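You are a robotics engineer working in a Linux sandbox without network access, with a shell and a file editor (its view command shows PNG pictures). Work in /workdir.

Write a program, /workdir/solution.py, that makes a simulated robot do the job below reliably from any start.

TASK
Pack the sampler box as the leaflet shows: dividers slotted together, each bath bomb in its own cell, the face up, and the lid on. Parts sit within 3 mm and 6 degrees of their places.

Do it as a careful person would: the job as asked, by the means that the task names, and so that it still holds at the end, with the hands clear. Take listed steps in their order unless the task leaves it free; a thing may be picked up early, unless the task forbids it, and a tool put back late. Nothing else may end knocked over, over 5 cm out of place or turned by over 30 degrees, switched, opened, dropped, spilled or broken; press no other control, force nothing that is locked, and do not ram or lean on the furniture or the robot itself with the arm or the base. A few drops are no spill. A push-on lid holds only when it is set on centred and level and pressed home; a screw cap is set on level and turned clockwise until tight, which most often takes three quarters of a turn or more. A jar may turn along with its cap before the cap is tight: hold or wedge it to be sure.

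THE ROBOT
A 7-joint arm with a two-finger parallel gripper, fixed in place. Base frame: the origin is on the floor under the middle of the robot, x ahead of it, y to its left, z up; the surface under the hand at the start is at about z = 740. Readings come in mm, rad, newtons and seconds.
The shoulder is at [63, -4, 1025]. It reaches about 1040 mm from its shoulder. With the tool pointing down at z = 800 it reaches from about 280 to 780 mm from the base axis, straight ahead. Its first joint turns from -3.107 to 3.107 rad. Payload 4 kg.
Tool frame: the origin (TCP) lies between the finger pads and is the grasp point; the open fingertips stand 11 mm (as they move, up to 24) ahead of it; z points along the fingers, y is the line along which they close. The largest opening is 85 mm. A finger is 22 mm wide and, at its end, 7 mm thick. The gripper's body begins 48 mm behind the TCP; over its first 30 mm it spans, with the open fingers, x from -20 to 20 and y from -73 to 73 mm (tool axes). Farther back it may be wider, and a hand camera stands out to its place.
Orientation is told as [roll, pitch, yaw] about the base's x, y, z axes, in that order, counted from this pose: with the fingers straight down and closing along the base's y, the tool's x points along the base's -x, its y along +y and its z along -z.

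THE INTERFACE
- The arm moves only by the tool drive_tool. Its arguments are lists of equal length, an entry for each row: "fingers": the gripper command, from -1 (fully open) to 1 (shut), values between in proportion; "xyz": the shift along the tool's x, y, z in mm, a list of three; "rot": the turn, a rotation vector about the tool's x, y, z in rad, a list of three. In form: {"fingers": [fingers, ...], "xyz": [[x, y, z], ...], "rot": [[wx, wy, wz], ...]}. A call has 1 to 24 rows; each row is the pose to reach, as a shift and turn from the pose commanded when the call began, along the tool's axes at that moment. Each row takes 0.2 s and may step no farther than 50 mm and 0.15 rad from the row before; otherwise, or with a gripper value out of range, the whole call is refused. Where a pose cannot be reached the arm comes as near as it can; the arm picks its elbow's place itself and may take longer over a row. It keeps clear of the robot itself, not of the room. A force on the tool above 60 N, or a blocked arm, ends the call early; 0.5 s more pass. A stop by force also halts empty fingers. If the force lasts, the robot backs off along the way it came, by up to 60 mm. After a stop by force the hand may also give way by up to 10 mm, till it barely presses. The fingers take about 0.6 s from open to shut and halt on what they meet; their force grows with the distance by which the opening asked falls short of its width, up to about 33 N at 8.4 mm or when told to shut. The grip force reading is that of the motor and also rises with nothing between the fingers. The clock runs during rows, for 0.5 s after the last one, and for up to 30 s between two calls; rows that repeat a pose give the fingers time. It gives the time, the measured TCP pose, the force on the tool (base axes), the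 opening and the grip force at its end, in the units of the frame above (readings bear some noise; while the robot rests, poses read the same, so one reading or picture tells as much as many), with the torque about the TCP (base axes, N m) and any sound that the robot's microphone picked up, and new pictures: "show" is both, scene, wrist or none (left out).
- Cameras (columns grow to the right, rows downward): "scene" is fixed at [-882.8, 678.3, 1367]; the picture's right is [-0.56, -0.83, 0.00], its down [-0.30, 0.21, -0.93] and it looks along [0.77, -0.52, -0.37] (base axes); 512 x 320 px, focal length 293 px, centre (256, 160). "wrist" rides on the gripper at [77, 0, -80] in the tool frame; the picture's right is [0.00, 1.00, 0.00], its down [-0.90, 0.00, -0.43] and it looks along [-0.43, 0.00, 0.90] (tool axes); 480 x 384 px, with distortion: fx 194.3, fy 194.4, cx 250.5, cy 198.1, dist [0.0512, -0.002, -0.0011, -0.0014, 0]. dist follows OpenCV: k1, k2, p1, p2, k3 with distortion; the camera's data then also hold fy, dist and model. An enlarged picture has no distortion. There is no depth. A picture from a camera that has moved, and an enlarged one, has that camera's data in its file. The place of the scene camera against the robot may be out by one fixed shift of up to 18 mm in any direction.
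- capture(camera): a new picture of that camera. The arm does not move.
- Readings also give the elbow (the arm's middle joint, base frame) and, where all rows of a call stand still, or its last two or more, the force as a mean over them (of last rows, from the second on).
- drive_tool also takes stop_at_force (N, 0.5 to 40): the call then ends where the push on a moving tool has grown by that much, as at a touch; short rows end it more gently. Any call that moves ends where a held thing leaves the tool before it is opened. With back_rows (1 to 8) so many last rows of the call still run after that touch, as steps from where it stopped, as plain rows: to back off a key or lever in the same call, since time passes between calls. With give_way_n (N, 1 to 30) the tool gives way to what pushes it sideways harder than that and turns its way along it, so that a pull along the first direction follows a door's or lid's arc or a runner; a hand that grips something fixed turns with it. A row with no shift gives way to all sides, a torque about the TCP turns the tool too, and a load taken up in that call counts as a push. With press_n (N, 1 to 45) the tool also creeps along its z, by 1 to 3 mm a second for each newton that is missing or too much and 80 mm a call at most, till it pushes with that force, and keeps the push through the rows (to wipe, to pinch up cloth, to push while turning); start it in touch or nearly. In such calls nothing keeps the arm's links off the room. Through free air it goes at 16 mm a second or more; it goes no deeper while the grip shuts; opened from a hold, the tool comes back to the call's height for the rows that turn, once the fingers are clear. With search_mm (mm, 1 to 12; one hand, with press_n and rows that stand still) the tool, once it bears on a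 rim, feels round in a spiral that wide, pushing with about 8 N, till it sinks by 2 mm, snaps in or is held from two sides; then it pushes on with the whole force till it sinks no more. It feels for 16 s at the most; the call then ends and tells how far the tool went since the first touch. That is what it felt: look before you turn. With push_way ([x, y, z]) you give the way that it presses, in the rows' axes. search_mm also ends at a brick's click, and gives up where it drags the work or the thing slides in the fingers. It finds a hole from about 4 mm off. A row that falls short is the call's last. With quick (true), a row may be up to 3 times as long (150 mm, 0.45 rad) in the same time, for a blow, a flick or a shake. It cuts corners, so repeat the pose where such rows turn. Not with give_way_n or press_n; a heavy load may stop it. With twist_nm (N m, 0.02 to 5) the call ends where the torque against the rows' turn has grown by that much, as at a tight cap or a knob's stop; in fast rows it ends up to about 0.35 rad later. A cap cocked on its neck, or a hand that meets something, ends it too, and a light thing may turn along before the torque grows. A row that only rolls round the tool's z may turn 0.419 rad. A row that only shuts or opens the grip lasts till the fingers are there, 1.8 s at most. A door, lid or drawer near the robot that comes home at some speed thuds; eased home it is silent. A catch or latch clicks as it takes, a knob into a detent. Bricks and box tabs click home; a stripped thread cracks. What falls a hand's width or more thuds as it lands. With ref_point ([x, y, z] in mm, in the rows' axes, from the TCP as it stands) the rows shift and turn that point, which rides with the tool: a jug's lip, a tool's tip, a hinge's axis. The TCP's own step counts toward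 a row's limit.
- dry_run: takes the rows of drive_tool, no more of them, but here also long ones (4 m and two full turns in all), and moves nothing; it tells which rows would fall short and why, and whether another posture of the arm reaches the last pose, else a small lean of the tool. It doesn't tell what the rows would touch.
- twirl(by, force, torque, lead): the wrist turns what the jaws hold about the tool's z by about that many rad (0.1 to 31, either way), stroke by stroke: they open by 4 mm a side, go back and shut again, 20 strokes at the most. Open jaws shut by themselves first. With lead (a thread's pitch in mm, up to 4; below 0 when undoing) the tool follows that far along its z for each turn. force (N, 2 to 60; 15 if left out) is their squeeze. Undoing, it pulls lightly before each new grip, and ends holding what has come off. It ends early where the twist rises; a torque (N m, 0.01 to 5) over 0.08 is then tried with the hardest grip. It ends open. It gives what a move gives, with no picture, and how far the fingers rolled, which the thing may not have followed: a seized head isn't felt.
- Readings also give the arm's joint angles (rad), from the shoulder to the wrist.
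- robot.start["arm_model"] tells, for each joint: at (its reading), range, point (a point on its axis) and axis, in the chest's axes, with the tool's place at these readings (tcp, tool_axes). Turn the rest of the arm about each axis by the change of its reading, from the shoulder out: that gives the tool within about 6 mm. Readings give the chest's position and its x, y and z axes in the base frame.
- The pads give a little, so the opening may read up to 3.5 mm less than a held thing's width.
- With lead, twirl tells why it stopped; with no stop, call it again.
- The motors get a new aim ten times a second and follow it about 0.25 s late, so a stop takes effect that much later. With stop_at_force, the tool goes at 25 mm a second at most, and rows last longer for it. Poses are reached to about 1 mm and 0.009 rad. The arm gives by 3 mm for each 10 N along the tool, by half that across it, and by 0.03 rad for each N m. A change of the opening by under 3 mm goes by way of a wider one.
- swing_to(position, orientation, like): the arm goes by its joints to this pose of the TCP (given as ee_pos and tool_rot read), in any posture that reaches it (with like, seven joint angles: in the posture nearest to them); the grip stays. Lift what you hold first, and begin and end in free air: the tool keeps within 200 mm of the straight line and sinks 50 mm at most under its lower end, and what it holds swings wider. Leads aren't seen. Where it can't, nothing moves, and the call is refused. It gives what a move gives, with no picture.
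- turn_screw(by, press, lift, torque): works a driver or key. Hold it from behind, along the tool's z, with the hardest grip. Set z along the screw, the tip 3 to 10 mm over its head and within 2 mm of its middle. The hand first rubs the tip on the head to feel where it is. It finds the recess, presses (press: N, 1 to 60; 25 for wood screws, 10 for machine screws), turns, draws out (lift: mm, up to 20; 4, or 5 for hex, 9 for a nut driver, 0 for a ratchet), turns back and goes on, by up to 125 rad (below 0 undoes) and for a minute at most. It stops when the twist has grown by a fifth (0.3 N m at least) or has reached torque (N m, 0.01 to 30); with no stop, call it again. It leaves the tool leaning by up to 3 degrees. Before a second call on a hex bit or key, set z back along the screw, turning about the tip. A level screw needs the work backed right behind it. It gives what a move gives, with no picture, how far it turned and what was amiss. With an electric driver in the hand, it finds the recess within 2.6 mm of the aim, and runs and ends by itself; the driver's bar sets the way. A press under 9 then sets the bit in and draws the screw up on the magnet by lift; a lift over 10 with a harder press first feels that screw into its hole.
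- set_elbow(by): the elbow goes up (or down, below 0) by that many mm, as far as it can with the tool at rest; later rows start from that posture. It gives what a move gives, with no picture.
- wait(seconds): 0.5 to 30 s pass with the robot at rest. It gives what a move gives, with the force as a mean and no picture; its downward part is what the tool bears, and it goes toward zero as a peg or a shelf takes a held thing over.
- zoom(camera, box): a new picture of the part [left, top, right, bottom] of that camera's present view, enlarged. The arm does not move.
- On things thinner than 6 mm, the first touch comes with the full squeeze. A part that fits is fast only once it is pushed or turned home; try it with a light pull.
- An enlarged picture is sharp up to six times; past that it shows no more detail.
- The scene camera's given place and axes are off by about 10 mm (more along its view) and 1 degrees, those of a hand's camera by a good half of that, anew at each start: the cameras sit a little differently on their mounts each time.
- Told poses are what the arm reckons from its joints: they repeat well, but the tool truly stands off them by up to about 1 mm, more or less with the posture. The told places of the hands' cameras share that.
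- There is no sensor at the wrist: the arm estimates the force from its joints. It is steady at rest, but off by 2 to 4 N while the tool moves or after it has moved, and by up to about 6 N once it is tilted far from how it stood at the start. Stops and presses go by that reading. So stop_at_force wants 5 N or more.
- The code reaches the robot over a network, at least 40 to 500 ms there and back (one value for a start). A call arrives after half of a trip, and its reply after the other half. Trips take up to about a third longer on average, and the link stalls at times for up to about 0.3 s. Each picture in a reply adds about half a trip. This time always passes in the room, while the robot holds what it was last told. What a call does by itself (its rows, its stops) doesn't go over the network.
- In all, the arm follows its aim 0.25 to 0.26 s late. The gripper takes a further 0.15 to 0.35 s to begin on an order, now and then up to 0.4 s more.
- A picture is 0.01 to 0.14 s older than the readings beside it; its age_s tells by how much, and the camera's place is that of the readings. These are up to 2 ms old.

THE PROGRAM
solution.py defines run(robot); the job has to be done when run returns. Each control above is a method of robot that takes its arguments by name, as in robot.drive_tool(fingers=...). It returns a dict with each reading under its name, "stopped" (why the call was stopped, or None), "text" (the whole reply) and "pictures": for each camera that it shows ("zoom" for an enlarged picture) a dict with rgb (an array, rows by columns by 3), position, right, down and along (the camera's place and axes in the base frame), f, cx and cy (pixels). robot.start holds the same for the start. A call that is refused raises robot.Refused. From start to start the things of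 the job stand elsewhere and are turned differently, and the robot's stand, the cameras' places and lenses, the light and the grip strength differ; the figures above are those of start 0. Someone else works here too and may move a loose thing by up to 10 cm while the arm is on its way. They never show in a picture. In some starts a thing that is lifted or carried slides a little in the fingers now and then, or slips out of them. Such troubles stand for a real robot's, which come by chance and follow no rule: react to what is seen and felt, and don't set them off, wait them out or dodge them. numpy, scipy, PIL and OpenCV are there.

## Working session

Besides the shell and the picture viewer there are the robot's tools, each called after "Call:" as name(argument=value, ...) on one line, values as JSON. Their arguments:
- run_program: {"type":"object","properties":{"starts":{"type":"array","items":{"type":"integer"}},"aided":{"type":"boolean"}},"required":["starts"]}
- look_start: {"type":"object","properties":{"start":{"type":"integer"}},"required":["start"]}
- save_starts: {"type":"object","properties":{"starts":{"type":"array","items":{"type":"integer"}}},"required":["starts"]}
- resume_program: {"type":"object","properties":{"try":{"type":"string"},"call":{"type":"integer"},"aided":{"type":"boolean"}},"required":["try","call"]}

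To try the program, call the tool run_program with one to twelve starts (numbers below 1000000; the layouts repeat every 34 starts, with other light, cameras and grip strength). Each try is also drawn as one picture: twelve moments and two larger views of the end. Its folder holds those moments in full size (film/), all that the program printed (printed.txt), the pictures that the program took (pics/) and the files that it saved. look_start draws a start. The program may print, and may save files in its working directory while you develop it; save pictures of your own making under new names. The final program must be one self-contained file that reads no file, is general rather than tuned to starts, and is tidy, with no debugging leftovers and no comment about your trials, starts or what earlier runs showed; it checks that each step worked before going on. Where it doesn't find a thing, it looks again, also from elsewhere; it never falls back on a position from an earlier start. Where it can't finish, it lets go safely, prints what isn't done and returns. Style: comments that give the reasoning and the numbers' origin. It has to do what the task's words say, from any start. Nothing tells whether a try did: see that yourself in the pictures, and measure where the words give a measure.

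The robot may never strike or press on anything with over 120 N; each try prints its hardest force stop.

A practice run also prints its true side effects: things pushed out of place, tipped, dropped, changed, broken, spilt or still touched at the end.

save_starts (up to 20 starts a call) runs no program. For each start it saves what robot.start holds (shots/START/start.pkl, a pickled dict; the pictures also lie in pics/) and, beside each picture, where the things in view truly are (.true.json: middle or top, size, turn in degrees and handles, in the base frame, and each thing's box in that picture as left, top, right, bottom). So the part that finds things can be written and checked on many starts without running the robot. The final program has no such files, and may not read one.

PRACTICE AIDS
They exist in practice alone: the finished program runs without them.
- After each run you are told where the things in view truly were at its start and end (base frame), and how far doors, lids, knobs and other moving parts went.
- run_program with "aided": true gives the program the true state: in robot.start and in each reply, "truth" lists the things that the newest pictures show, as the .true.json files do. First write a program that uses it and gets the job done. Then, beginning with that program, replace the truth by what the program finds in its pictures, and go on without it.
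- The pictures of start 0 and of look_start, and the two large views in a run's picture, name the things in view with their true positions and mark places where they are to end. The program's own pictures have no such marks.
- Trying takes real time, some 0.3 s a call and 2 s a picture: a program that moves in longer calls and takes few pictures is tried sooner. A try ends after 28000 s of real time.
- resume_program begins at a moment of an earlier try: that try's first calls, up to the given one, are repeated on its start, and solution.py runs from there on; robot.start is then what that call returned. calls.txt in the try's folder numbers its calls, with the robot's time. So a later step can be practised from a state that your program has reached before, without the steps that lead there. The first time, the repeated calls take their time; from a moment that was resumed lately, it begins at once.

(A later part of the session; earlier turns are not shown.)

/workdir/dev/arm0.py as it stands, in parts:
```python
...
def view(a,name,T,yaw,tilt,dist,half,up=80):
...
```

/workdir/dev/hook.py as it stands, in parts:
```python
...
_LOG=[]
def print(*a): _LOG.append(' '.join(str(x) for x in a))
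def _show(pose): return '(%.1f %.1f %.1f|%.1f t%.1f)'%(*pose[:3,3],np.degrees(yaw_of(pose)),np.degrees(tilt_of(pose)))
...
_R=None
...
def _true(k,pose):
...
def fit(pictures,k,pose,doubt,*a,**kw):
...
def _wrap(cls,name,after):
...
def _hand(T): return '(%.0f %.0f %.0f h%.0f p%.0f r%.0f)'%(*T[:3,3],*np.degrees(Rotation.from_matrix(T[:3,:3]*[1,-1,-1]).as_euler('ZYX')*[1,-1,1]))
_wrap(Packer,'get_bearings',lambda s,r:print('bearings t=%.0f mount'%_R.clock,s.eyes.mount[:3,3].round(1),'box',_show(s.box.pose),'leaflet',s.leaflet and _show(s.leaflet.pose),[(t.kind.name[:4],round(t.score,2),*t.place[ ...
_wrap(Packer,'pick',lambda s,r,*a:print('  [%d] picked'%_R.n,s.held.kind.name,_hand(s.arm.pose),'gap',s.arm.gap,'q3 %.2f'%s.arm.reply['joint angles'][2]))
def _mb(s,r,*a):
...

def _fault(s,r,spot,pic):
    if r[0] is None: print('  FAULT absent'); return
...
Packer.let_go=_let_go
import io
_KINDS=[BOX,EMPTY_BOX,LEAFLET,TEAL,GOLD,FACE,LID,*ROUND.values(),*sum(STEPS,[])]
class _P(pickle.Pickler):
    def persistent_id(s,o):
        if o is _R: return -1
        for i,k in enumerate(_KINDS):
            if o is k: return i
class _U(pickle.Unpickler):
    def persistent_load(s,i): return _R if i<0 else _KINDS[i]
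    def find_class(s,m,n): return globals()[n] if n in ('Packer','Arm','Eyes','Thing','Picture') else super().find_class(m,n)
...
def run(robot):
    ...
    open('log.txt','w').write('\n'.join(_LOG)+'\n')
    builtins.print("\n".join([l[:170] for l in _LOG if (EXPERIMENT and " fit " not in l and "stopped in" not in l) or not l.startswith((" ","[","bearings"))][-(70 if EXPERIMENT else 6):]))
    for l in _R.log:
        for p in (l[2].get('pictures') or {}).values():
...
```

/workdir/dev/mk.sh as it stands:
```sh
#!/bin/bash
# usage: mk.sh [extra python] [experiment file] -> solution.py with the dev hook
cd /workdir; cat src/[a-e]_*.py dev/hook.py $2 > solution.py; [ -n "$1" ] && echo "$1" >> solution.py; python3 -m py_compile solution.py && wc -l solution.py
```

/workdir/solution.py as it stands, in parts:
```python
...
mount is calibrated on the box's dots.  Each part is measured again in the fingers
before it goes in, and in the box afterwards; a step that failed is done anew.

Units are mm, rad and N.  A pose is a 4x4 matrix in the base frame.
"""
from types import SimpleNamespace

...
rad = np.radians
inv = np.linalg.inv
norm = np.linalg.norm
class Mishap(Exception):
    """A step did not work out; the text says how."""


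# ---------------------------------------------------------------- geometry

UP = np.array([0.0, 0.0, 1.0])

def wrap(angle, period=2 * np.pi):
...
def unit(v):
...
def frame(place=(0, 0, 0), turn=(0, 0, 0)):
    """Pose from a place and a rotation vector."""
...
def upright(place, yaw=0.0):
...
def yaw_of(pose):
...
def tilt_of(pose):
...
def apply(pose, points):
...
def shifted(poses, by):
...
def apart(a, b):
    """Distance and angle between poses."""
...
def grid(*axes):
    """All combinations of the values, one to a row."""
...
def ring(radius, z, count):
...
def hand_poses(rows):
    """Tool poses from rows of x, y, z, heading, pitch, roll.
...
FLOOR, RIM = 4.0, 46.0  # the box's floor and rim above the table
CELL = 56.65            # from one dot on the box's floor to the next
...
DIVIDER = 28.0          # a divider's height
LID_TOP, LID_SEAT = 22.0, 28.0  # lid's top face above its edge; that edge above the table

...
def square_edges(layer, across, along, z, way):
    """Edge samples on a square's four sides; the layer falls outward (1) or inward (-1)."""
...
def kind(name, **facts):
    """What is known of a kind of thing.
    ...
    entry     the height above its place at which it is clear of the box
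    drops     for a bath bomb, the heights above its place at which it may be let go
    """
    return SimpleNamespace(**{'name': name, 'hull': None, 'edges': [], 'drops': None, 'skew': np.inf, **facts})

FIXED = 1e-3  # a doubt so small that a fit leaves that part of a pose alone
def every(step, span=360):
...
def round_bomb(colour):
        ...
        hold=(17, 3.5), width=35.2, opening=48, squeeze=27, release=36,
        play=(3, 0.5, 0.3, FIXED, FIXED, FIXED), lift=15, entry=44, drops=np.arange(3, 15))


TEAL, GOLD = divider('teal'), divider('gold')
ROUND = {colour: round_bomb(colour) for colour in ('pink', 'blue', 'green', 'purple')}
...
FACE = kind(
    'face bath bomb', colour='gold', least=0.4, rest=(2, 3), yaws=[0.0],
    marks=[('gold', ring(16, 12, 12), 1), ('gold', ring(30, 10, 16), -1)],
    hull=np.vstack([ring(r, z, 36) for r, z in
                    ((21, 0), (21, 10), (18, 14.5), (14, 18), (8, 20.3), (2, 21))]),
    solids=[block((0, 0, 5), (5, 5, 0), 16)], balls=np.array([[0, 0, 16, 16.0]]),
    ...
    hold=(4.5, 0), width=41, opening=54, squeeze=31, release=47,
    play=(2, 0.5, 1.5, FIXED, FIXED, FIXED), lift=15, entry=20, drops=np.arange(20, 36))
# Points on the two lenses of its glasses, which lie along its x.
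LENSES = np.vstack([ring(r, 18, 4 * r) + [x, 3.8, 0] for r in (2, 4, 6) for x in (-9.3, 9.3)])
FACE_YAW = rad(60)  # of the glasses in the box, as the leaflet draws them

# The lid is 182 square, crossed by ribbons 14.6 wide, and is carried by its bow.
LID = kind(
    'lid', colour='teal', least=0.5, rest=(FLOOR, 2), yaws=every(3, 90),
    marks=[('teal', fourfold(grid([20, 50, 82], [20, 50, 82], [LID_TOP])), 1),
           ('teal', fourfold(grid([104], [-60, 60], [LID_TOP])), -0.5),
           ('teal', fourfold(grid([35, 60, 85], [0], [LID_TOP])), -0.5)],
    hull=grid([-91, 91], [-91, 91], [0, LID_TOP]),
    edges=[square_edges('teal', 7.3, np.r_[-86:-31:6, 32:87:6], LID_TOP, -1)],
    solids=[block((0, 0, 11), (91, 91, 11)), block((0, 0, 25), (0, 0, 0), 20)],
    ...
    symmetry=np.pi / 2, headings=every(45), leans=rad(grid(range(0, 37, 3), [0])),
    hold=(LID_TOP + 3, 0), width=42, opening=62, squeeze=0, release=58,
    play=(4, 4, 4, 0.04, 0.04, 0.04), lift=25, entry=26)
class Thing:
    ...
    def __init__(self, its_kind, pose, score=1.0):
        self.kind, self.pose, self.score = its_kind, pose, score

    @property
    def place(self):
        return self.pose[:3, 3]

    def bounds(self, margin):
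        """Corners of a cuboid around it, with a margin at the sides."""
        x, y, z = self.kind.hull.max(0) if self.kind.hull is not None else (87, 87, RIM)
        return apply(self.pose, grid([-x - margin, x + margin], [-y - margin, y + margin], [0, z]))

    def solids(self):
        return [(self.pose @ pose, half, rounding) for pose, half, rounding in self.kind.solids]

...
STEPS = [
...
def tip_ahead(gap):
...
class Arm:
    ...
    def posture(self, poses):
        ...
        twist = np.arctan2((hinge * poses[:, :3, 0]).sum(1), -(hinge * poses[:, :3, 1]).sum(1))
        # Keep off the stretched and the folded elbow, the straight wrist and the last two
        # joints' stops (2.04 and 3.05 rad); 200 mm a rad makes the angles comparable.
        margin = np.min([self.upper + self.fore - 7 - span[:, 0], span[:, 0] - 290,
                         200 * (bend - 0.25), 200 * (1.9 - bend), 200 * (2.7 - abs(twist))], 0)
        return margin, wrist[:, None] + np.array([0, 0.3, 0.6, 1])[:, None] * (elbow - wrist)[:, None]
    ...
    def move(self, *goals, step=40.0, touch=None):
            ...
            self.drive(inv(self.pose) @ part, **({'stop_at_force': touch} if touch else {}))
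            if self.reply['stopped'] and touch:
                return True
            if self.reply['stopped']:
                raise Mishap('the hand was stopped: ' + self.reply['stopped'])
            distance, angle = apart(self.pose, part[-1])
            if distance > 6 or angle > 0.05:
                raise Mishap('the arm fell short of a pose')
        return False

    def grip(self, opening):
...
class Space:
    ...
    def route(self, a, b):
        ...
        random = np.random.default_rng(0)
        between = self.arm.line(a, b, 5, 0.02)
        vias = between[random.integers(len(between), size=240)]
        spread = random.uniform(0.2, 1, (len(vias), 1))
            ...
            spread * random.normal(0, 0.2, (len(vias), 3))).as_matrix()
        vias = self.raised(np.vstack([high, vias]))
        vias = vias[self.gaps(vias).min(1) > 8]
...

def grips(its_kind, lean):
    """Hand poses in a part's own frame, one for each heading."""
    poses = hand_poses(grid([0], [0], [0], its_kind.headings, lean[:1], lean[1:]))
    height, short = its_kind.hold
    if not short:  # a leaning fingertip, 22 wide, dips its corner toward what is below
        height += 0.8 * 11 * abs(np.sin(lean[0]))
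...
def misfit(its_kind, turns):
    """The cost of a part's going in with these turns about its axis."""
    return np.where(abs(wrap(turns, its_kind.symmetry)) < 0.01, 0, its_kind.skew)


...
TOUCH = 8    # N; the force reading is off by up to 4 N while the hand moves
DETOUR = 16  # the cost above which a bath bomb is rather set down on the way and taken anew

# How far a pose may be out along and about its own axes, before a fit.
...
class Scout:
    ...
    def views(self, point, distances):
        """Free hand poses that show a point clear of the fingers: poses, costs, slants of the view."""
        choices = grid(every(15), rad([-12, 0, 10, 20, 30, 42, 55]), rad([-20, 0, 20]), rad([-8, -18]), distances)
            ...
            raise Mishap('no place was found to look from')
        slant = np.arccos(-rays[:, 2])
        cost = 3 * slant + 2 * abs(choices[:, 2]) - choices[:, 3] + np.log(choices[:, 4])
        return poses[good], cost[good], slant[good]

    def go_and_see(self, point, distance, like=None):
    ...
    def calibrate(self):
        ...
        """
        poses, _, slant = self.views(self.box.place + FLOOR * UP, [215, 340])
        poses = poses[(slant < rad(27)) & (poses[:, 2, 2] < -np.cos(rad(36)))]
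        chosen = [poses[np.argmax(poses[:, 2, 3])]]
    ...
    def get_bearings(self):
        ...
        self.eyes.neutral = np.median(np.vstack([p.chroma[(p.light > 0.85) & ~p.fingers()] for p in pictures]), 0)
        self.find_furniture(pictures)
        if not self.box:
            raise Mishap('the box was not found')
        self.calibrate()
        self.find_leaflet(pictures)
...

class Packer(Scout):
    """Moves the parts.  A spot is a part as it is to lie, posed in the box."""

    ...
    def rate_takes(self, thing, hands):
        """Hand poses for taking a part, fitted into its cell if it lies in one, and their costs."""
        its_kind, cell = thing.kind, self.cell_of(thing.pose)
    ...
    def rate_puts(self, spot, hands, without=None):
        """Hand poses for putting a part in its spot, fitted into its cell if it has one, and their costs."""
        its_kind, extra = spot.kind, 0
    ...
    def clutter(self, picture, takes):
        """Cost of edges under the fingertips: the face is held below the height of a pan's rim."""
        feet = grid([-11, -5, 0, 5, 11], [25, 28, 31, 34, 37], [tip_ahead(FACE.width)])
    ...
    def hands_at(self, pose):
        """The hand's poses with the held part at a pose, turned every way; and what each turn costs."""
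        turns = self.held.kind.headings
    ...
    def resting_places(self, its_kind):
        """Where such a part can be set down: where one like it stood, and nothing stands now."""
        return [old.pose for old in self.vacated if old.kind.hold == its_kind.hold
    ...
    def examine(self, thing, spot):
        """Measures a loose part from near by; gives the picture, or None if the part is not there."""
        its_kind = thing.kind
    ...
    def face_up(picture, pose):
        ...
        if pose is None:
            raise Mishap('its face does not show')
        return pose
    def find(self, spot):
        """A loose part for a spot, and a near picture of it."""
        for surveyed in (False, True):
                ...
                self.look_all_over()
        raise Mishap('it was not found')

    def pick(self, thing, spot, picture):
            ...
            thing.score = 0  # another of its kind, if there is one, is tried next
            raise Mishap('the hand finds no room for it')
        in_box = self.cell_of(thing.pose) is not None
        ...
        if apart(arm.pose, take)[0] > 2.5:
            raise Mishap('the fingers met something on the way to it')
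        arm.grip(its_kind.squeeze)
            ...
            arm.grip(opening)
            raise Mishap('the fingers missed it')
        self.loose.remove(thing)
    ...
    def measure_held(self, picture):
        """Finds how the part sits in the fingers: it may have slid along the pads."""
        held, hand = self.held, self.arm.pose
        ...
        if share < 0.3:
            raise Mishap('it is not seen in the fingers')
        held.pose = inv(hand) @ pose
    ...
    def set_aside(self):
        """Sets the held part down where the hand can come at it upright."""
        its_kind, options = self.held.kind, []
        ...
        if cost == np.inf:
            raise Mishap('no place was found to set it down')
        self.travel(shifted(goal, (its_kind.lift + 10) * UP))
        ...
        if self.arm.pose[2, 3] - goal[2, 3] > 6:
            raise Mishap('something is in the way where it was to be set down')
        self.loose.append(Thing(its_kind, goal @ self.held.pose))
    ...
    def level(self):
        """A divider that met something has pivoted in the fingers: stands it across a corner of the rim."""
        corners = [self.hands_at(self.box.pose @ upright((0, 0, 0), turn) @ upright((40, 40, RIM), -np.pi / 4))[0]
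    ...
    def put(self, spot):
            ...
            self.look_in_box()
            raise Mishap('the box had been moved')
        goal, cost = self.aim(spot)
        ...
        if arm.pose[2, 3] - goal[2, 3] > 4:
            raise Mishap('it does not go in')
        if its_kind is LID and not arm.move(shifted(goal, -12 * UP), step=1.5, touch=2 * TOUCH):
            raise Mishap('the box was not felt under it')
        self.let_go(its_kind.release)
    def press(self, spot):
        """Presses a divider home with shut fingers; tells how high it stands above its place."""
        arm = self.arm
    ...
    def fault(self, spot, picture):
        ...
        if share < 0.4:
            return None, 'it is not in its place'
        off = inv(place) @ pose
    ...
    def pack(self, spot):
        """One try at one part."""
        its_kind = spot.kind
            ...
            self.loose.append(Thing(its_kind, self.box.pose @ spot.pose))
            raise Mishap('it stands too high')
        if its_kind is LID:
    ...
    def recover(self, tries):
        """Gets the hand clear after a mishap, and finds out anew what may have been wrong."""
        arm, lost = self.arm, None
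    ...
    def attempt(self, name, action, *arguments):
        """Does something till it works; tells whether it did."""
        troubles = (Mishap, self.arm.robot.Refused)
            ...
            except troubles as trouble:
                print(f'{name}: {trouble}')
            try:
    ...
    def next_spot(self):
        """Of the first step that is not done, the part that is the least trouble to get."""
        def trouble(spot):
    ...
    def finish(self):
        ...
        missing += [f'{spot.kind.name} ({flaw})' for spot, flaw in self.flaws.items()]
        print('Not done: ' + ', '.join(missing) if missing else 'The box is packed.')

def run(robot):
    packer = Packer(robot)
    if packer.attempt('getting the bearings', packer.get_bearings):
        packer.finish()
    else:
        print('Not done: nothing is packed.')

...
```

```bash
cd /workdir && cp -r src src_v1 && cat > /tmp/ed1.py <<'E'
import re
def sub(f,a,b,n=1):
    s=open(f).read(); assert s.count(a)>=1,(f,a); assert n==0 or s.count(a)==n,(f,a,s.count(a)); open(f,'w').write(s.replace(a,b))
A,B,C,D=['/workdir/src/%s.py'%x for x in ('a_shapes','b_vision','c_arm','d_job')]
E
cat > /tmp/e.py <<'E'
exec(open('/tmp/ed1.py').read())
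sub(A,'from types import','from collections import Counter\nfrom types import')
sub(A,'''before it goes in, and in the box afterwards; a step that failed is done anew.
''','''before it goes in, and in the box afterwards.  A bath bomb that lies off its dot is
nudged there, one that has rolled over is stood up, and a step that failed is done anew.
''')
sub(A,'''    """A step did not work out; the text says how."""
''','''    """A step did not work out; the text says how."""


class Bump(Mishap):
    """The hand met something where nothing was known to be."""
''')
sub(A,'LID_TOP, LID_SEAT = 22.0, 28.0','LID_TOP, LID_SEAT = 20.5, 28.0')
sub(A,"hold=(LID_TOP + 3, 0)","hold=(25, 0)")
sub(A,"ribbons 14.6 wide","ribbons 18.4 wide"); sub(A,"square_edges('teal', 7.3,","square_edges('teal', 9.2,")
sub(A,"FACE_YAW = rad(60)","FACE_YAW = rad(59)")
sub(A,'''    drops     for a bath bomb, the heights above its place at which it may be let go
''','''    drops     for a bath bomb, the heights above its place at which it may be let go
    perch     for a bath bomb: as hold, but with the fingertips on its top; and that opening
''')
sub(A,"lift=15, entry=44, drops=np.arange(3, 15))","lift=15, entry=44,\n        drops=np.arange(3, 15), perch=(17, 16.5, 19))")
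sub(A,"lift=15, entry=20, drops=np.arange(20, 36))","lift=15, entry=20,\n    drops=np.arange(20, 36), perch=(-4.5, 21.3, 30))")
sub(A,'''TEAL, GOLD = divider''','''def rolling(turn):
    """The motion that turns a round bath bomb about its middle by a rotation vector."""
    return frame(17 * UP, turn) @ frame(-17 * UP)


TEAL, GOLD = divider''')
sub(A,'''        self.kind, self.pose, self.score = its_kind, pose, score

    @property
    def place(self):
        return self.pose[:3, 3]
''','''        self.kind, self.pose, self.score = its_kind, pose, score
        self.roll = np.zeros(3)  # how a round bath bomb has rolled; its pose stays upright
        self.handy = False       # whether it was set down here to be taken anew

    @property
    def place(self):
        return self.pose[:3, 3]

    @property
    def shape(self):
        """Its kind, with the hull turned as it has rolled."""
        return kind(**{**vars(self.kind), 'hull': apply(rolling(self.roll), self.kind.hull)})
''')
open(B,'a').write('''

def find_belt(picture, middle):
    """The clearest crease that runs across a round bath bomb: its depth (percent) and its axis.

    The belt meets the ball in a dark hairline, 2.5 beside the middle.  Upright, that
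    line hugs the outline and is not counted.  The marbling shows least in the
    strongest of the three colours.
    """
    scale = picture.data['f'] / norm(middle - picture.eye)
    light = 100 * np.log(picture.data['rgb'].max(2).astype(np.float32) + 8)
    picture.layers['crease'] = np.clip(cv2.GaussianBlur(light, (0, 0), 0.45 * scale)
                                       - cv2.GaussianBlur(light, (0, 0), 0.2 * scale), -1.2, 1.2)
    turns = Rotation.from_euler('ZY', grid(every(2), rad(np.arange(44, 137, 2)))).as_matrix()
    best = np.zeros(len(turns))
    for beside in (1.75, 2.5, 3.25):  # the middle itself is only known to about 0.7
        points = ring(19.3, beside, 64) @ turns.transpose(0, 2, 1)
        facing = points @ unit(picture.eye - middle) > 0.6 * 19.3
        depth = np.zeros(facing.shape)
        depth[facing] = np.nan_to_num(picture.read('crease', points[facing] + middle))
        best = np.maximum(best, depth.sum(1) / np.maximum(facing.sum(1), 16))
    return best.max(), turns[best.argmax(), :, 2]
''')
sub(C,'''        # Keep off the stretched and the folded elbow, the straight wrist and the last two
        # joints' stops (2.04 and 3.05 rad); 200 mm a rad makes the angles comparable.''','''        # Keep off the stretched and the folded elbow, the straight wrist and the last two
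        # joints' stops (2.04 and 3.05 rad); the factors make the angles comparable with mm.''')
sub(C,"200 * (2.7 - abs(twist))","40 * (2.9 - abs(twist))")
sub(C,'''            if self.reply['stopped'] and touch:
                return True
            if self.reply['stopped']:
                raise Mishap('the hand was stopped: ' + self.reply['stopped'])
            distance, angle = apart(self.pose, part[-1])
            if distance > 6 or angle > 0.05:
                raise Mishap('the arm fell short of a pose')
        return False
''','''            if touch and (self.reply['stopped'] or self.short_of(part[-1])):
                return True
            if self.reply['stopped']:
                raise Bump('the hand was stopped: ' + self.reply['stopped'])
            if self.short_of(part[-1]) and norm(self.reply['force']) < 10:
                # Rows count from the commanded pose, which a touch leaves beyond the measured one.
                self.drive(inv(self.pose) @ self.line(self.pose, part[-1], 3, 0.02)[-24:])
            if self.short_of(part[-1]):
                raise Mishap('the arm fell short of a pose')
        return False

    def short_of(self, goal):
        distance, angle = apart(self.pose, goal)
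        return distance > 6 or angle > 0.05
''')
sub(C,'''        between = self.arm.line(a, b, 5, 0.02)
''','''        # Around the straight line, and around the way by a plain pose, where every joint is at ease.
        ahead = self.arm.azimuth(a[:3, 3] + b[:3, 3] - self.arm.shoulder)
        plain = hand_poses([*apply(upright(self.arm.shoulder, ahead), np.array([440, 0, -60])), ahead, 0.2, 0])[0]
        between = np.vstack([self.arm.line(p, q, 5, 0.02) for p, q in ((a, b), (a, plain), (plain, b))])
''')
sub(C,"size=240","size=360")
sub(C,"self.raised(np.vstack([high, vias]))","self.raised(np.vstack([high, plain[None], vias]))")
sub(C,'''def grips(its_kind, lean):
    """Hand poses in a part's own frame, one for each heading."""
    poses = hand_poses(grid([0], [0], [0], its_kind.headings, lean[:1], lean[1:]))
    height, short = its_kind.hold
''','''def grips(its_kind, lean, hold=None):
    """Hand poses in a part's own frame, one for each heading."""
    poses = hand_poses(grid([0], [0], [0], its_kind.headings, lean[:1], lean[1:]))
    height, short = hold or its_kind.hold
''')
sub(C,'''    return np.where(abs(wrap(turns, its_kind.symmetry)) < 0.01, 0, its_kind.skew)
''','''    cost = np.where(abs(wrap(turns, its_kind.symmetry)) < 0.01, 0, its_kind.skew)
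    # After half a turn the face still matches the box, but not the order of the leaflet's rows.
    return cost + 6 * (its_kind is FACE) * (abs(wrap(turns)) > 0.01)
''')
sub(D,'''        self.find_furniture(pictures)
        self.find_parts(pictures)
        self.look_in_box()
''','''        self.find_furniture(pictures)
        self.look_in_box()
        self.find_parts(pictures)
''')
sub(D,'''DETOUR = 16  # the cost above which a bath bomb is rather set down on the way and taken anew
''','''DETOUR = 18  # the cost of setting a bath bomb down on the way and taking it anew
NUDGES = 4   # in one try
''')
sub(D,'''        """Free hand poses that show a point clear of the fingers: poses, costs, slants of the view."""''','''        """Free hand poses that show a point clear of the fingers: poses, costs, lines of sight."""''')
sub(D,'''        slant = np.arccos(-rays[:, 2])
        cost = 3 * slant + 2 * abs(choices[:, 2]) - choices[:, 3] + np.log(choices[:, 4])
        return poses[good], cost[good], slant[good]
''','''        cost = 3 * np.arccos(-rays[:, 2]) + 2 * abs(choices[:, 2]) - choices[:, 3] + np.log(choices[:, 4])
        return poses[good], cost[good], rays[good]
''')
sub(D,"poses, _, slant = self.views(","poses, _, rays = self.views(")
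sub(D,"(slant < rad(27))","(rays[:, 2] < -np.cos(rad(27)))")
s=open(D).read(); s=s[:s.index('class Packer(Scout)')]
open(D,'w').write(s.rstrip()+'''

    def find_roll(self, thing, doubtful):
        """Finds how a round bath bomb has rolled, if it shows a crease or is doubted otherwise."""
        first = self.arm.look(thing.bounds(0))
        depth, axis = find_belt(first, thing.place + 17 * UP)
        if depth < 0.6 and not doubtful:
            return
        # The marbling may mimic a crease.  Seen along the belt, the outline settles that,
        # and shows at which end the flat is.
        poses, cost, rays = self.views(thing.place + 17 * UP, [150, 190])
        self.travel(poses[np.argmin(cost + 15 * abs(rays @ axis) - 5 * norm(rays[:, :2], axis=1))])
        pictures, options = [first, self.arm.look(thing.bounds(6))], []
        ends = [axis @ thing.pose[:3, :3] * side for side in (1, -1)]
        for thing.roll in [np.zeros(3)] + [unit(np.cross(UP, end)) * np.arccos(end[2]) for end in ends]:
            pose, share = fit(pictures, thing.shape, thing.pose, standing(thing.kind))
            options.append((share - 0.05 * thing.roll.any(), pose, thing.roll))
        _, thing.pose, thing.roll = max(options, key=lambda option: option[0])
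''')
E
python3 /tmp/e.py
cat > src/e_pack.py <<'E'


class Packer(Scout):
    """Moves the parts.  A spot is a part as it is to lie, posed in the box."""

    def __init__(self, robot):
        super().__init__(robot)
        self.troubles = (Mishap, robot.Refused)
        self.vacated = []    # parts as they stood when they were taken: places known to bear them
        self.held_gap = 0.0  # the opening when the held part was last measured
        self.tries, self.detours, self.nudges = Counter(), Counter(), Counter()  # by spot
        self.errors = {}     # by spot, as last seen; 1 is what is allowed

    # ------------------------------------------------------------ choosing a grip

    def rate_takes(self, thing, hands):
        """Hand poses for taking a part, fitted into its cell if it lies in one, and their costs."""
        its_kind, cell = thing.kind, self.cell_of(thing.pose)
        if its_kind.drops is None or cell is None:
            space = self.space(its_kind.opening, thing)
            return hands, space.cost(hands, (-35 * hands[:, :3, 2], its_kind.lift * UP))
        # Fingers that come down beside their aim shove the bath bomb over, or take it off centre.
        shifts, play = into_cell(inv(self.box.pose) @ hands, cell, its_kind.width + 2.8, np.arange(0, 2.1, 0.5), 0)
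        shifts = shifts @ self.box.pose[:3, :3].T
        aside = abs(shifts @ hands[:, :3, :3])
        cost = np.where((play > -0.3) & (aside[..., :2] < 7).all(2), aside @ [0.3, 1, 2], np.inf)
        hands = shifted(hands, shifts[np.arange(len(hands)), cost.argmin(1)])
        return hands, cost.min(1) + self.space(its_kind.width, thing).cost(hands, (25 * UP, 50 * UP))

    def rate_puts(self, spot, hands, without=None):
        """Hand poses for putting a part in its spot, fitted into its cell if it has one, and their costs."""
        its_kind, extra = spot.kind, 0
        if its_kind.drops is not None:
            cell = np.round(spot.place[:2] / CELL)
            shifts, play = into_cell(inv(self.box.pose) @ hands, cell, its_kind.release, its_kind.drops, 1.2)
            # The scatter of a landing grows with the fall; a shift is an error from the outset.
            cost = (0.6 * (shifts[..., 2] - its_kind.drops[0]) + 2 * (shifts[..., :2] ** 2).sum(2)
                    + np.where(play > 0.5, 4 / np.maximum(play, 0.5), np.inf))
            hands = shifted(hands, shifts[np.arange(len(hands)), cost.argmin(1)] @ self.box.pose[:3, :3].T)
            extra = cost.min(1)
        return hands, extra + self.space(its_kind.release, without).cost(hands, (25 * UP, 50 * UP))

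    def as_taken(self, thing):
        """The pose from which the hand brings a part upright.

        It undoes a roll by 62 degrees at a time, the angle between a ball's resting
        places, and only where it has room to lean: not in a cell.
        """
        if not thing.roll.any() or self.cell_of(thing.pose) is not None:
            return thing.pose
        return thing.pose @ rolling(unit(thing.roll) * min(norm(thing.roll), rad(62)))

    def plan(self, thing, spot, picture=None):
        """The best grip on a part: the hand's pose (None if there is none), and whether it serves at the spot."""
        its_kind, best = thing.kind, (np.inf, None, False)
        turning = misfit(its_kind, its_kind.headings - its_kind.headings[:, None])
        may_rest = its_kind in ROUND.values() and not thing.handy and self.resting_places(its_kind)
        for lean in sorted(its_kind.leans, key=norm):
            if 6 * norm(lean) > best[0]:
                break
            hands = grips(its_kind, lean)
            takes, cost = self.rate_takes(thing, self.as_taken(thing) @ hands)
            cost += 6 * np.maximum(norm(lean), np.arccos(-takes[:, 2, 2].clip(-1, 1)))
            if picture and its_kind is FACE:
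                cost += self.clutter(picture, takes)
            if thing.roll.any():
                direct = np.full(len(hands), np.inf)
                detour = self.space(its_kind.opening, thing).cost(thing.pose @ hands, [35 * UP]).min()
            else:
                direct = (self.rate_puts(spot, self.box.pose @ spot.pose @ hands, thing)[1] + turning).min(1)
                detour = DETOUR if may_rest else np.inf
            cost += np.minimum(direct, detour)
            if cost.min() < best[0]:
                best = cost.min(), takes[cost.argmin()], direct[cost.argmin()] < detour
        return best[1:]

    def clutter(self, picture, takes):
        """Cost of edges under the fingertips: the face is held below the height of a pan's rim."""
        feet = grid([-11, -5, 0, 5, 11], [25, 28, 31, 34, 37], [tip_ahead(FACE.width)])
        feet = np.array([[apply(take, feet * [1, side, 1]) for side in (1, -1)] for take in takes])
        light = np.nan_to_num(picture.read('light', feet), nan=1.0)
        return 15 * np.ptp(light, axis=2).max(1)

    def hands_at(self, pose):
        """The hand's poses with the held part at a pose, turned every way; and what each turn costs."""
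        turns = self.held.kind.headings
        hands = np.array([pose @ upright((0, 0, 0), turn) @ inv(self.held.pose) for turn in turns])
        return hands, misfit(self.held.kind, turns)

    def aim(self, spot):
        """The best pose of the hand for letting the held part go at its spot."""
        hands, turning = self.hands_at(self.box.pose @ spot.pose)
        hands, cost = self.rate_puts(spot, hands)
        if np.min(cost + turning) == np.inf:
            raise Mishap('as it is held, the hand finds no room at its place')
        return hands[np.argmin(cost + turning)]

    def resting_places(self, its_kind):
        """Where such a part can be set down: where one like it stood, and nothing stands now."""
        return [old for old in self.vacated if old.kind.hold == its_kind.hold
                and all(norm(old.place - thing.place) > 30 for thing in self.loose)]

    # ------------------------------------------------------------ taking a part

    def examine(self, thing, spot):
        """Measures a loose part from near by; gives the picture, or None if the part is not there."""
        its_kind, thing.roll = thing.kind, np.zeros(3)
        self.go_and_see(thing.place + 18 * UP, 170 + 0.5 * abs(its_kind.hull).max(), self.plan(thing, spot)[0])
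        picture = self.arm.look(thing.bounds(22))
        if thing in self.notice([picture], its_kind, thing.place, 24, 2):
            thing.pose, share = fit([picture], its_kind, thing.pose, standing(its_kind))
            if share > 0.5:
                self.find_turn(thing, spot, picture, doubtful=self.tries[spot] > 1)
                return picture
        self.loose.remove(thing)
        self.search(its_kind, thing.place)
        return None

    def find_turn(self, thing, spot, picture, doubtful=False):
        """Adds what a bath bomb's outline does not tell: how it is turned."""
        if thing.kind is FACE:
            pose = turn_face(picture, thing.pose)
            if pose is None:
                raise Mishap('its face does not show')
            thing.pose = pose
        elif thing.kind in ROUND.values():
            thing.pose = upright(thing.place, yaw_of(self.box.pose))  # so that grips line up with the cells
            if self.detours[spot] < 6:
                self.find_roll(thing, doubtful)

    def find(self, spot):
        """A loose part for a spot, and a near picture of it."""
        for surveyed in (False, True):
            for _ in range(4):
                things = [thing for thing in self.loose if thing.kind is spot.kind]
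                if not things:
                    break
                thing = min(things, key=self.trouble)
                picture = self.examine(thing, spot)
                if picture:
                    return thing, picture
            if not surveyed:
                self.look_all_over()
        raise Mishap('it was not found')

    def pick(self, thing, spot, picture):
        """Takes a part and lifts it; tells whether the grip serves at the spot."""
        arm, its_kind = self.arm, thing.kind
        take, direct = self.plan(thing, spot, picture)
        if take is None:
            thing.score = 0  # another of its kind, if there is one, is tried next
            raise Mishap('the hand finds no room for it')
        in_box = self.cell_of(thing.pose) is not None
        in_cell = in_box and its_kind.drops is not None
        back = UP if in_cell else -take[:3, 2]
        opening = arm.asked = its_kind.width + 2.8 if in_cell else its_kind.opening
        self.travel(shifted(take, 35 * back))
        # A last look: it shows that the part is still there, and its height by parallax.
        second = arm.look(thing.bounds(10))
        pose, share = fit([picture, second], thing.shape, thing.pose, standing(its_kind), (4, 2.5, 1.5, 1.5))
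        if share < (0.55 if its_kind in ROUND.values() and self.tries[spot] == 1 else 0.3):
            raise Mishap('it does not lie as it was seen')
        if not in_cell:
            # What need not go into a cell is taken by its middle, for a surer hold.
            take = pose @ inv(thing.pose) @ take @ frame(0 * UP if direct else 4 * UP)
        thing.pose = pose
        arm.move(shifted(take, 25 * back), take, step=5, touch=TOUCH)
        if apart(arm.pose, take)[0] > 2.5:
            raise Bump('the fingers met something on the way to it')
        arm.grip(its_kind.squeeze)
        if its_kind in ROUND.values() and arm.holding and arm.gap < its_kind.width - 1 and not in_cell:
            # Held where it is this narrow, it is squeezed out of the fingers.
            lower = min((its_kind.width - arm.gap) / TAPER, 3)
            arm.grip(opening)
            arm.move(take @ frame(lower * UP), step=2)
            arm.grip(its_kind.squeeze)
        if not arm.holding or abs(arm.gap - its_kind.width) > 6:
            arm.grip(opening)
            raise Mishap('the fingers missed it')
        self.loose.remove(thing)
        self.vacated += [] if in_box else [thing]
        self.held, self.held_gap = Thing(its_kind, inv(arm.pose) @ self.as_taken(thing)), arm.gap
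        self.held.pose[1, 3] -= apply(self.held.pose, its_kind.hold[0] * UP)[1]  # the fingers centre it
        self.way_back = None
        arm.move(shifted(arm.pose, (its_kind.entry if in_box else its_kind.lift) * UP), step=8)
        return direct

    def measure_held(self, picture):
        """Finds how the part sits in the fingers: it may have slid along the pads."""
        held, hand = self.held, self.arm.pose
        if held.kind in ROUND.values():
            # The camera looks at it aslant and mixes up x and z.  The opening does not.
            held.pose[2, 3] += (self.held_gap - self.arm.gap) / TAPER
            self.held_gap = self.arm.gap
        pose, share = fit([picture], held.kind, hand @ held.pose, held.kind.play, axes=hand[:3, :3])
        if share < 0.3:
            raise Mishap('it is not seen in the fingers')
        held.pose = inv(hand) @ pose

    # ------------------------------------------------------------ putting it down

    def let_go(self, pose, *openings):
        """Opens the fingers and lifts them off; gives the part, which is taken to come to rest at the pose."""
        thing, self.held = Thing(self.held.kind, pose), None
        self.loose.append(thing)
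        for opening in openings:
            self.arm.grip(opening)
        self.arm.move(shifted(self.arm.pose, 35 * UP), step=8)
        return thing

    def set_aside(self):
        """Sets the held part down where the hand can come at it upright."""
        its_kind, options = self.held.kind, []
        space = self.space(its_kind.opening)
        for old in self.resting_places(its_kind):
            hands, turning = self.hands_at(old.pose)
            again = space.cost(old.pose @ grips(its_kind, np.zeros(2)), [35 * UP]).min()
            # Where a ball had rolled to, it may have leant on something.
            cost = space.cost(hands, [35 * UP]) + turning + min(again, 100) + 5 * old.roll.any()
            options.append((cost.min(), hands[cost.argmin()]))
        cost, goal = min(options, key=lambda option: option[0], default=(np.inf, None))
        if cost == np.inf:
            raise Mishap('no place was found to set it down')
        self.travel(shifted(goal, (its_kind.lift + 10) * UP))
        self.arm.move(shifted(goal, (1.5 if its_kind in ROUND.values() else -1) * UP), step=4, touch=TOUCH)
        if self.arm.pose[2, 3] - goal[2, 3] > 6:
            raise Bump('something is in the way where it was to be set down')
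        self.let_go(goal @ self.held.pose, its_kind.opening).handy = True

    def level(self):
        """A divider that met something has pivoted in the fingers: stands it across a corner of the rim."""
        corners = [self.hands_at(self.box.pose @ upright((0, 0, 0), turn) @ upright((40, 40, RIM), -np.pi / 4))[0]
                   for turn in every(90)]
        hands = np.vstack(corners)
        goal = hands[self.space(self.arm.gap).cost(hands, [25 * UP]).argmin()]
        self.travel(shifted(goal, 25 * UP))
        self.arm.move(shifted(goal, -8 * UP), step=2, touch=2.5 * TOUCH)
        self.held.pose = inv(shifted(goal, (self.arm.pose[2, 3] - goal[2, 3]) * UP)) @ goal @ self.held.pose
        self.arm.move(self.way_back, step=8)

    def put(self, spot):
        """Brings the held part to its spot and lets it go; gives it."""
        arm, its_kind = self.arm, spot.kind
        # A teal divider is measured over the box's middle, where its end is clear of the teal guides.
        aside = self.box.pose[:3, :3] @ (spot.place * [0, -1, 0]) * (its_kind is TEAL)
        self.travel(shifted(self.aim(spot), aside + (its_kind.entry + 16) * UP))
        picture = arm.look()
        self.measure_held(picture)
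        if its_kind is not LID and not self.measure_box(picture):
            self.look_in_box()
            raise Mishap('the box had been moved')
        goal = self.aim(spot)
        path = [shifted(goal, height * UP) for height in (its_kind.entry, 7.5)]
        if its_kind in ROUND.values():
            # The fingers' spines pass the rim with 1.5 more to spare.
            inward = self.box.pose[:3, :3] @ (spot.place * [-1.5, -1.5, 0] / CELL)
            path = [shifted(pose, inward) for pose in path] + path[1:]
        self.travel(path[0]) if apart(arm.pose, goal)[1] > 0.2 else arm.move(path[0], step=10)
        self.way_back = path[0]
        # What rests on something is pushed 3 further, which the arm's give turns into 10 N at most.
        arm.move(*path[1:], shifted(goal, (-3 if its_kind.drops is None else 0) * UP), step=3, touch=TOUCH)
        if arm.pose[2, 3] - goal[2, 3] > 4:
            raise Mishap('it does not go in')
        if its_kind is LID and not arm.move(shifted(goal, -14 * UP), step=1.5, touch=1.5 * TOUCH):
            raise Mishap('the box was not felt under it')
        # Open wide enough to drop a ball, the fingers may jam in its cell and would lift the box.
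        openings = (arm.gap + 4, arm.gap + 0.8) if its_kind in ROUND.values() else (its_kind.release,)
        return self.let_go(self.box.pose @ spot.pose, *openings)

    def press(self, spot):
        """Presses a divider home with shut fingers; tells how high it stands above its place."""
        arm = self.arm
        goal = arm.pose
        top = apply(self.box.pose @ spot.pose, DIVIDER * UP)
        goal[:3, 3] = top - tip_ahead(0) * goal[:3, 2] + 11 * abs(goal[2, 0]) * UP
        arm.grip(0)
        arm.move(shifted(goal, 6 * UP), shifted(goal, -4 * UP), step=2, touch=TOUCH)
        height = arm.pose[2, 3] - goal[2, 3]
        arm.move(shifted(arm.pose, 20 * UP), step=10)
        return height

    def nudge(self, thing, spot):
        """Sets both fingertips on top of a bath bomb in its cell, and drags it to its place."""
        arm, its_kind, place = self.arm, spot.kind, self.box.pose @ spot.pose
        *hold, opening = its_kind.perch
        way = (place[:3, 3] - thing.place) * [1, 1, 0]
        hands = thing.pose @ np.vstack([grips(its_kind, lean, hold) for lean in its_kind.leans if norm(lean) < 0.5])
        shifts, play = into_cell(inv(self.box.pose) @ hands, self.cell_of(place), opening, np.zeros(1), 4)
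        starts = shifted(hands, shifts[:, 0] @ self.box.pose[:3, :3].T)
        # Across the line between the fingertips a ball only rocks, so that line has to point the way.
        cost = (np.where(play[:, 0] > 0, norm(shifts[:, 0], axis=1), np.inf) + 2 * abs(hands[:, :3, 0] @ way)
                + 8 * np.arccos(-hands[:, 2, 2].clip(-1, 1)) + self.space(opening, thing).cost(starts, [25 * UP]))
        if cost.min() == np.inf:
            raise Mishap('the hand finds no room to nudge it')
        hand, start = hands[cost.argmin()], starts[cost.argmin()]
        arm.asked = opening
        self.travel(shifted(start, 25 * UP))
        arm.move(shifted(start, 5 * UP), shifted(start, -6 * UP), step=2, touch=6)
        arm.grip(opening - 5)
        # It lags behind the fingers by about a fifth of the shift and of the turn.
        turn = np.clip(wrap(yaw_of(place) - yaw_of(thing.pose), its_kind.symmetry), -0.4, 0.4)
        goal = upright(thing.place + 1.2 * way, yaw_of(thing.pose) + 1.2 * turn) @ inv(thing.pose) @ hand
        goal[2, 3] = arm.pose[2, 3] - 1
        arm.move(shifted(arm.pose, -UP), goal, goal, step=1.5, touch=3 * TOUCH)
        arm.grip(opening)
        arm.move(shifted(arm.pose, 25 * UP), step=6)

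    # ------------------------------------------------------------ checking and trying again

    def locate(self, spot, picture):
        """The pose of the part at a spot, or None if it is not there."""
        its_kind = spot.kind
        doubt = (LOOSE if its_kind is LID else (5, 5, 0.3, FIXED, FIXED, FIXED) if its_kind.drops is not None
                 else (0.5, 5, 1.5, FIXED, FIXED, 0.05))
        pose, share = fit([picture], its_kind, self.box.pose @ spot.pose, doubt, (8, 6, 4, 2.5, 1.5))
        return pose if share > 0.4 else None

    def error(self, spot, pose):
        """How far a part is off its spot, as a share of the 3 mm and 6 degrees that are allowed."""
        off = inv(self.box.pose @ spot.pose) @ pose
        if spot.kind is LID:
            # Level and this low, it can only be around the box, which it may have shoved a little.
            return 0 if abs(off[2, 3]) < 3 and tilt_of(off) < rad(2.5) and norm(off[:2, 3]) < 10 else np.inf
        return max(norm(off[:2, 3]) / 3, abs(wrap(yaw_of(off), np.pi)) / rad(6))

    def check(self, thing, spot):
        """Books a part as packed once it is seen to lie well; a bath bomb is nudged till it does."""
        for nudges in range(NUDGES + 1):
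            if spot.kind is LID:
                self.go_and_see(self.box.place + 50 * UP, 230)
            picture = self.arm.look(self.box.bounds(18)) if spot.kind is LID else self.look_in_box()
            pose = self.locate(spot, picture)
            if pose is None:
                raise Mishap('it is not in its place')
            thing.pose = pose
            self.find_turn(thing, spot, picture)
            if thing.roll.any():
                raise Mishap('it has rolled over')
            # The pictures are good to 0.15 of what is allowed.  The more nudges fail, the less is asked.
            self.errors[spot] = self.error(spot, thing.pose)
            if self.errors[spot] < (0.85 if spot.kind.drops is None else 0.6 + 0.03 * self.nudges[spot]):
                self.loose.remove(thing)
                self.packed.append(spot)
                return
            if spot.kind.drops is None or nudges == NUDGES:
                raise Mishap('it lies off its place')
            self.nudges[spot] += 1
            self.nudge(thing, spot)

    def look_over_contents(self):
        """Before the lid hides them: tells whether the bath bombs still lie well, and books the others as loose."""
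        picture, count = self.look_in_box(), len(self.packed)
        for spot in [spot for spot in self.packed if spot.kind.drops is not None]:
            pose = self.locate(spot, picture)
            if pose is not None and spot.kind is FACE:
                pose = turn_face(picture, pose)
            if pose is None or self.error(spot, pose) > max(0.8, self.errors[spot] + 0.15):
                self.packed.remove(spot)
                self.loose.append(Thing(spot.kind, self.box.pose @ spot.pose))
        return len(self.packed) == count

    def pack(self, spot):
        """One try at one part."""
        self.tries[spot] += 1
        if spot.kind is LID and self.tries[spot] <= 3 and not self.held and not self.look_over_contents():
            return
        while not self.held:
            thing, picture = self.find(spot)
            in_its_cell = (spot.kind.drops is not None and not thing.roll.any()
                           and apart(thing.pose, self.box.pose @ spot.pose)[0] < 12)
            if in_its_cell and self.tries[spot] % 3:  # every third try takes it out instead
                return self.check(thing, spot)
            if not self.pick(thing, spot, picture):
                self.detours[spot] += 1
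                self.set_aside()
        thing = self.put(spot)
        if spot.kind in (TEAL, GOLD) and self.press(spot) > 2.5:
            raise Mishap('it stands too high')
        self.check(thing, spot)

    def recover(self, trouble, tries):
        """Gets the hand clear after a mishap, and finds out anew what may have been wrong."""
        arm, lost = self.arm, None
        if self.held and not arm.holding:
            lost, self.held = Thing(self.held.kind, arm.pose @ self.held.pose), None
        if self.way_back is not None:
            arm.move(self.way_back, step=10)
        if lost:
            self.search(lost.kind, lost.place)
        elif self.held and self.held.kind in (TEAL, GOLD):
            self.level()
        elif self.held and (self.held.kind is LID or tries % 2 == 0):
            self.set_aside()
            self.look_in_box()
        elif not self.held and self.tries and (isinstance(trouble, Bump) or tries % 3 == 0):
            self.look_all_over()

    def attempt(self, name, action, *arguments):
        """Does something till it works; tells whether it did."""
        for tries in range(1, TRIES + 1):
            try:
                action(*arguments)
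                return True
            except self.troubles as trouble:
                print(f'{name}: {trouble}')
                try:
                    self.recover(trouble, tries)
                except self.troubles as further:
                    print(f'{name}: {further}')
        return False

    def next_spot(self):
        """Of the first step that is not done, the part that is the least trouble to get."""
        def trouble(spot):
            return min((self.trouble(thing) for thing in self.loose if thing.kind is spot.kind), default=1e4)

        for step in STEPS:
            spots = [spot for spot in step if spot not in self.packed]
            if spots:
                return min(spots, key=trouble)
        return None

    def lay_down(self):
        """Lowers the held part till something bears it, and lets it go."""
        arm = self.arm
        arm.move(shifted(arm.pose, (self.table - arm.pose[2, 3]) * UP), step=5, touch=TOUCH)
        self.let_go(arm.pose @ self.held.pose, self.held.kind.release)

    def finish(self):
        while self.next_spot():
            spot = self.next_spot()
            if not self.attempt(spot.kind.name, self.pack, spot):
                break
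        for put_down in (self.set_aside, self.lay_down):
            try:
                if self.held:
                    put_down()
            except self.troubles as trouble:
                print(f'letting go: {trouble}')
        missing = [spot.kind.name for step in STEPS for spot in step if spot not in self.packed]
        missing += [f'{spot.kind.name} (lies off its place)' for spot in self.packed if self.errors[spot] > 1]
        missing += [f'{spot.kind.name} (may lie on its side)' for spot in self.packed if self.detours[spot] >= 6]
        print('Not done: ' + ', '.join(missing) if missing else 'The box is packed.')


def run(robot):
    packer = Packer(robot)
    if packer.attempt('getting the bearings', packer.get_bearings):
        packer.finish()
    else:
        print('Not done: nothing is packed.')
E
cat > /tmp/e.py <<'E'
exec(open('/tmp/ed1.py').read())
Ee='/workdir/src/e_pack.py'
sub(Ee,'''        self.travel(path[0]) if apart(arm.pose, goal)[1] > 0.2 else arm.move(path[0], step=10)
''','''        if apart(arm.pose, goal)[1] > 0.2:  # as it now sits in the fingers, another heading is better
            self.travel(path[0])
        arm.move(path[0], step=10)
''')
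sub(A,'''def rolling(turn):''','''TAPER = 0.85  # where it is held, a round bath bomb narrows by this much for each mm further up


def rolling(turn):''')
H='/workdir/dev/hook.py'
s=open(H).read()
i=s.index('def _fault('); j=s.index('import io')
s=s[:i]+'''def _error(s,r,spot,pose):
    off=inv(s.box.pose@spot.pose)@pose
    print('  off',spot.kind.name,np.round(spot.place[:2]/CELL).astype(int),off[:3,3].round(1),'yaw %.1f'%np.degrees(wrap(yaw_of(off),np.pi)),'E%.2f'%r,_true(spot.kind,s.box.pose@spot.pose))
_wrap(Packer,'error',_error)
_wrap(Packer,'nudge',lambda s,r,*a:print('  [%d] nudged'%_R.n,_hand(inv(s.box.pose)@s.arm.pose)))
_wrap(Packer,'look_over_contents',lambda s,r:print('  [%d] contents'%_R.n,r))
_fb=find_belt
def find_belt(pic,m):
    r=_fb(pic,m); print('    [%d] belt fit %.2f'%(_R.n,r[0]),r[1].round(2),_true(ROUND['pink'],frame(m-17*UP))); return r
_wrap(Packer,'find_roll',lambda s,r,t,*a:t.roll.any() and print('  [%d] ROLL'%_R.n,np.degrees(t.roll).round(),_true(t.kind,t.pose)))
_lg=Packer.let_go
def _let_go(s,*o):
    h=inv(s.box.pose)@s.arm.pose; t=h@s.held.pose
    print('  [%d] let go'%_R.n,_hand(h),'part',_show(t),'gap',s.arm.gap); return _lg(s,*o)
Packer.let_go=_let_go
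'''+s[j:]
s=s.replace("_wrap(Packer,'pick',lambda s,r,*a:print('  [%d] picked'%_R.n,","_wrap(Packer,'pick',lambda s,r,*a:print('  [%d] picked'%_R.n,'' if r else 'DETOUR',")
s=s.replace("        if o is _R: return -1\n","        if o is _R: return -1\n        if o is _R.Refused: return -2\n        if o is Mishap: return -3\n").replace("return _R if i<0 else _KINDS[i]","return [_R,_R.Refused,Mishap][-1-i] if i<0 else _KINDS[i]")
s=s.replace("""    builtins.print("\\n".join(""","""    if not EXPERIMENT: builtins.print('nudges',sum(' nudged ' in l for l in _LOG),'detours',sum('DETOUR' in l for l in _LOG),'rolls',sum('ROLL' in l for l in _LOG),'final',' '.join(l.split(' E')[1][:4] for l in _LOG[max([0]+[i for i,l in enumerate(_LOG) if 'PACKED' in l and 'lid' not in l]):] if l.startswith('  off')))
    builtins.print("\\n".join(""")
open(H,'w').write(s)
E
python3 /tmp/e.py; dev/mk.sh; python3 -m pyflakes solution.py 2>/dev/null | head
```

```text
1715 solution.py
```

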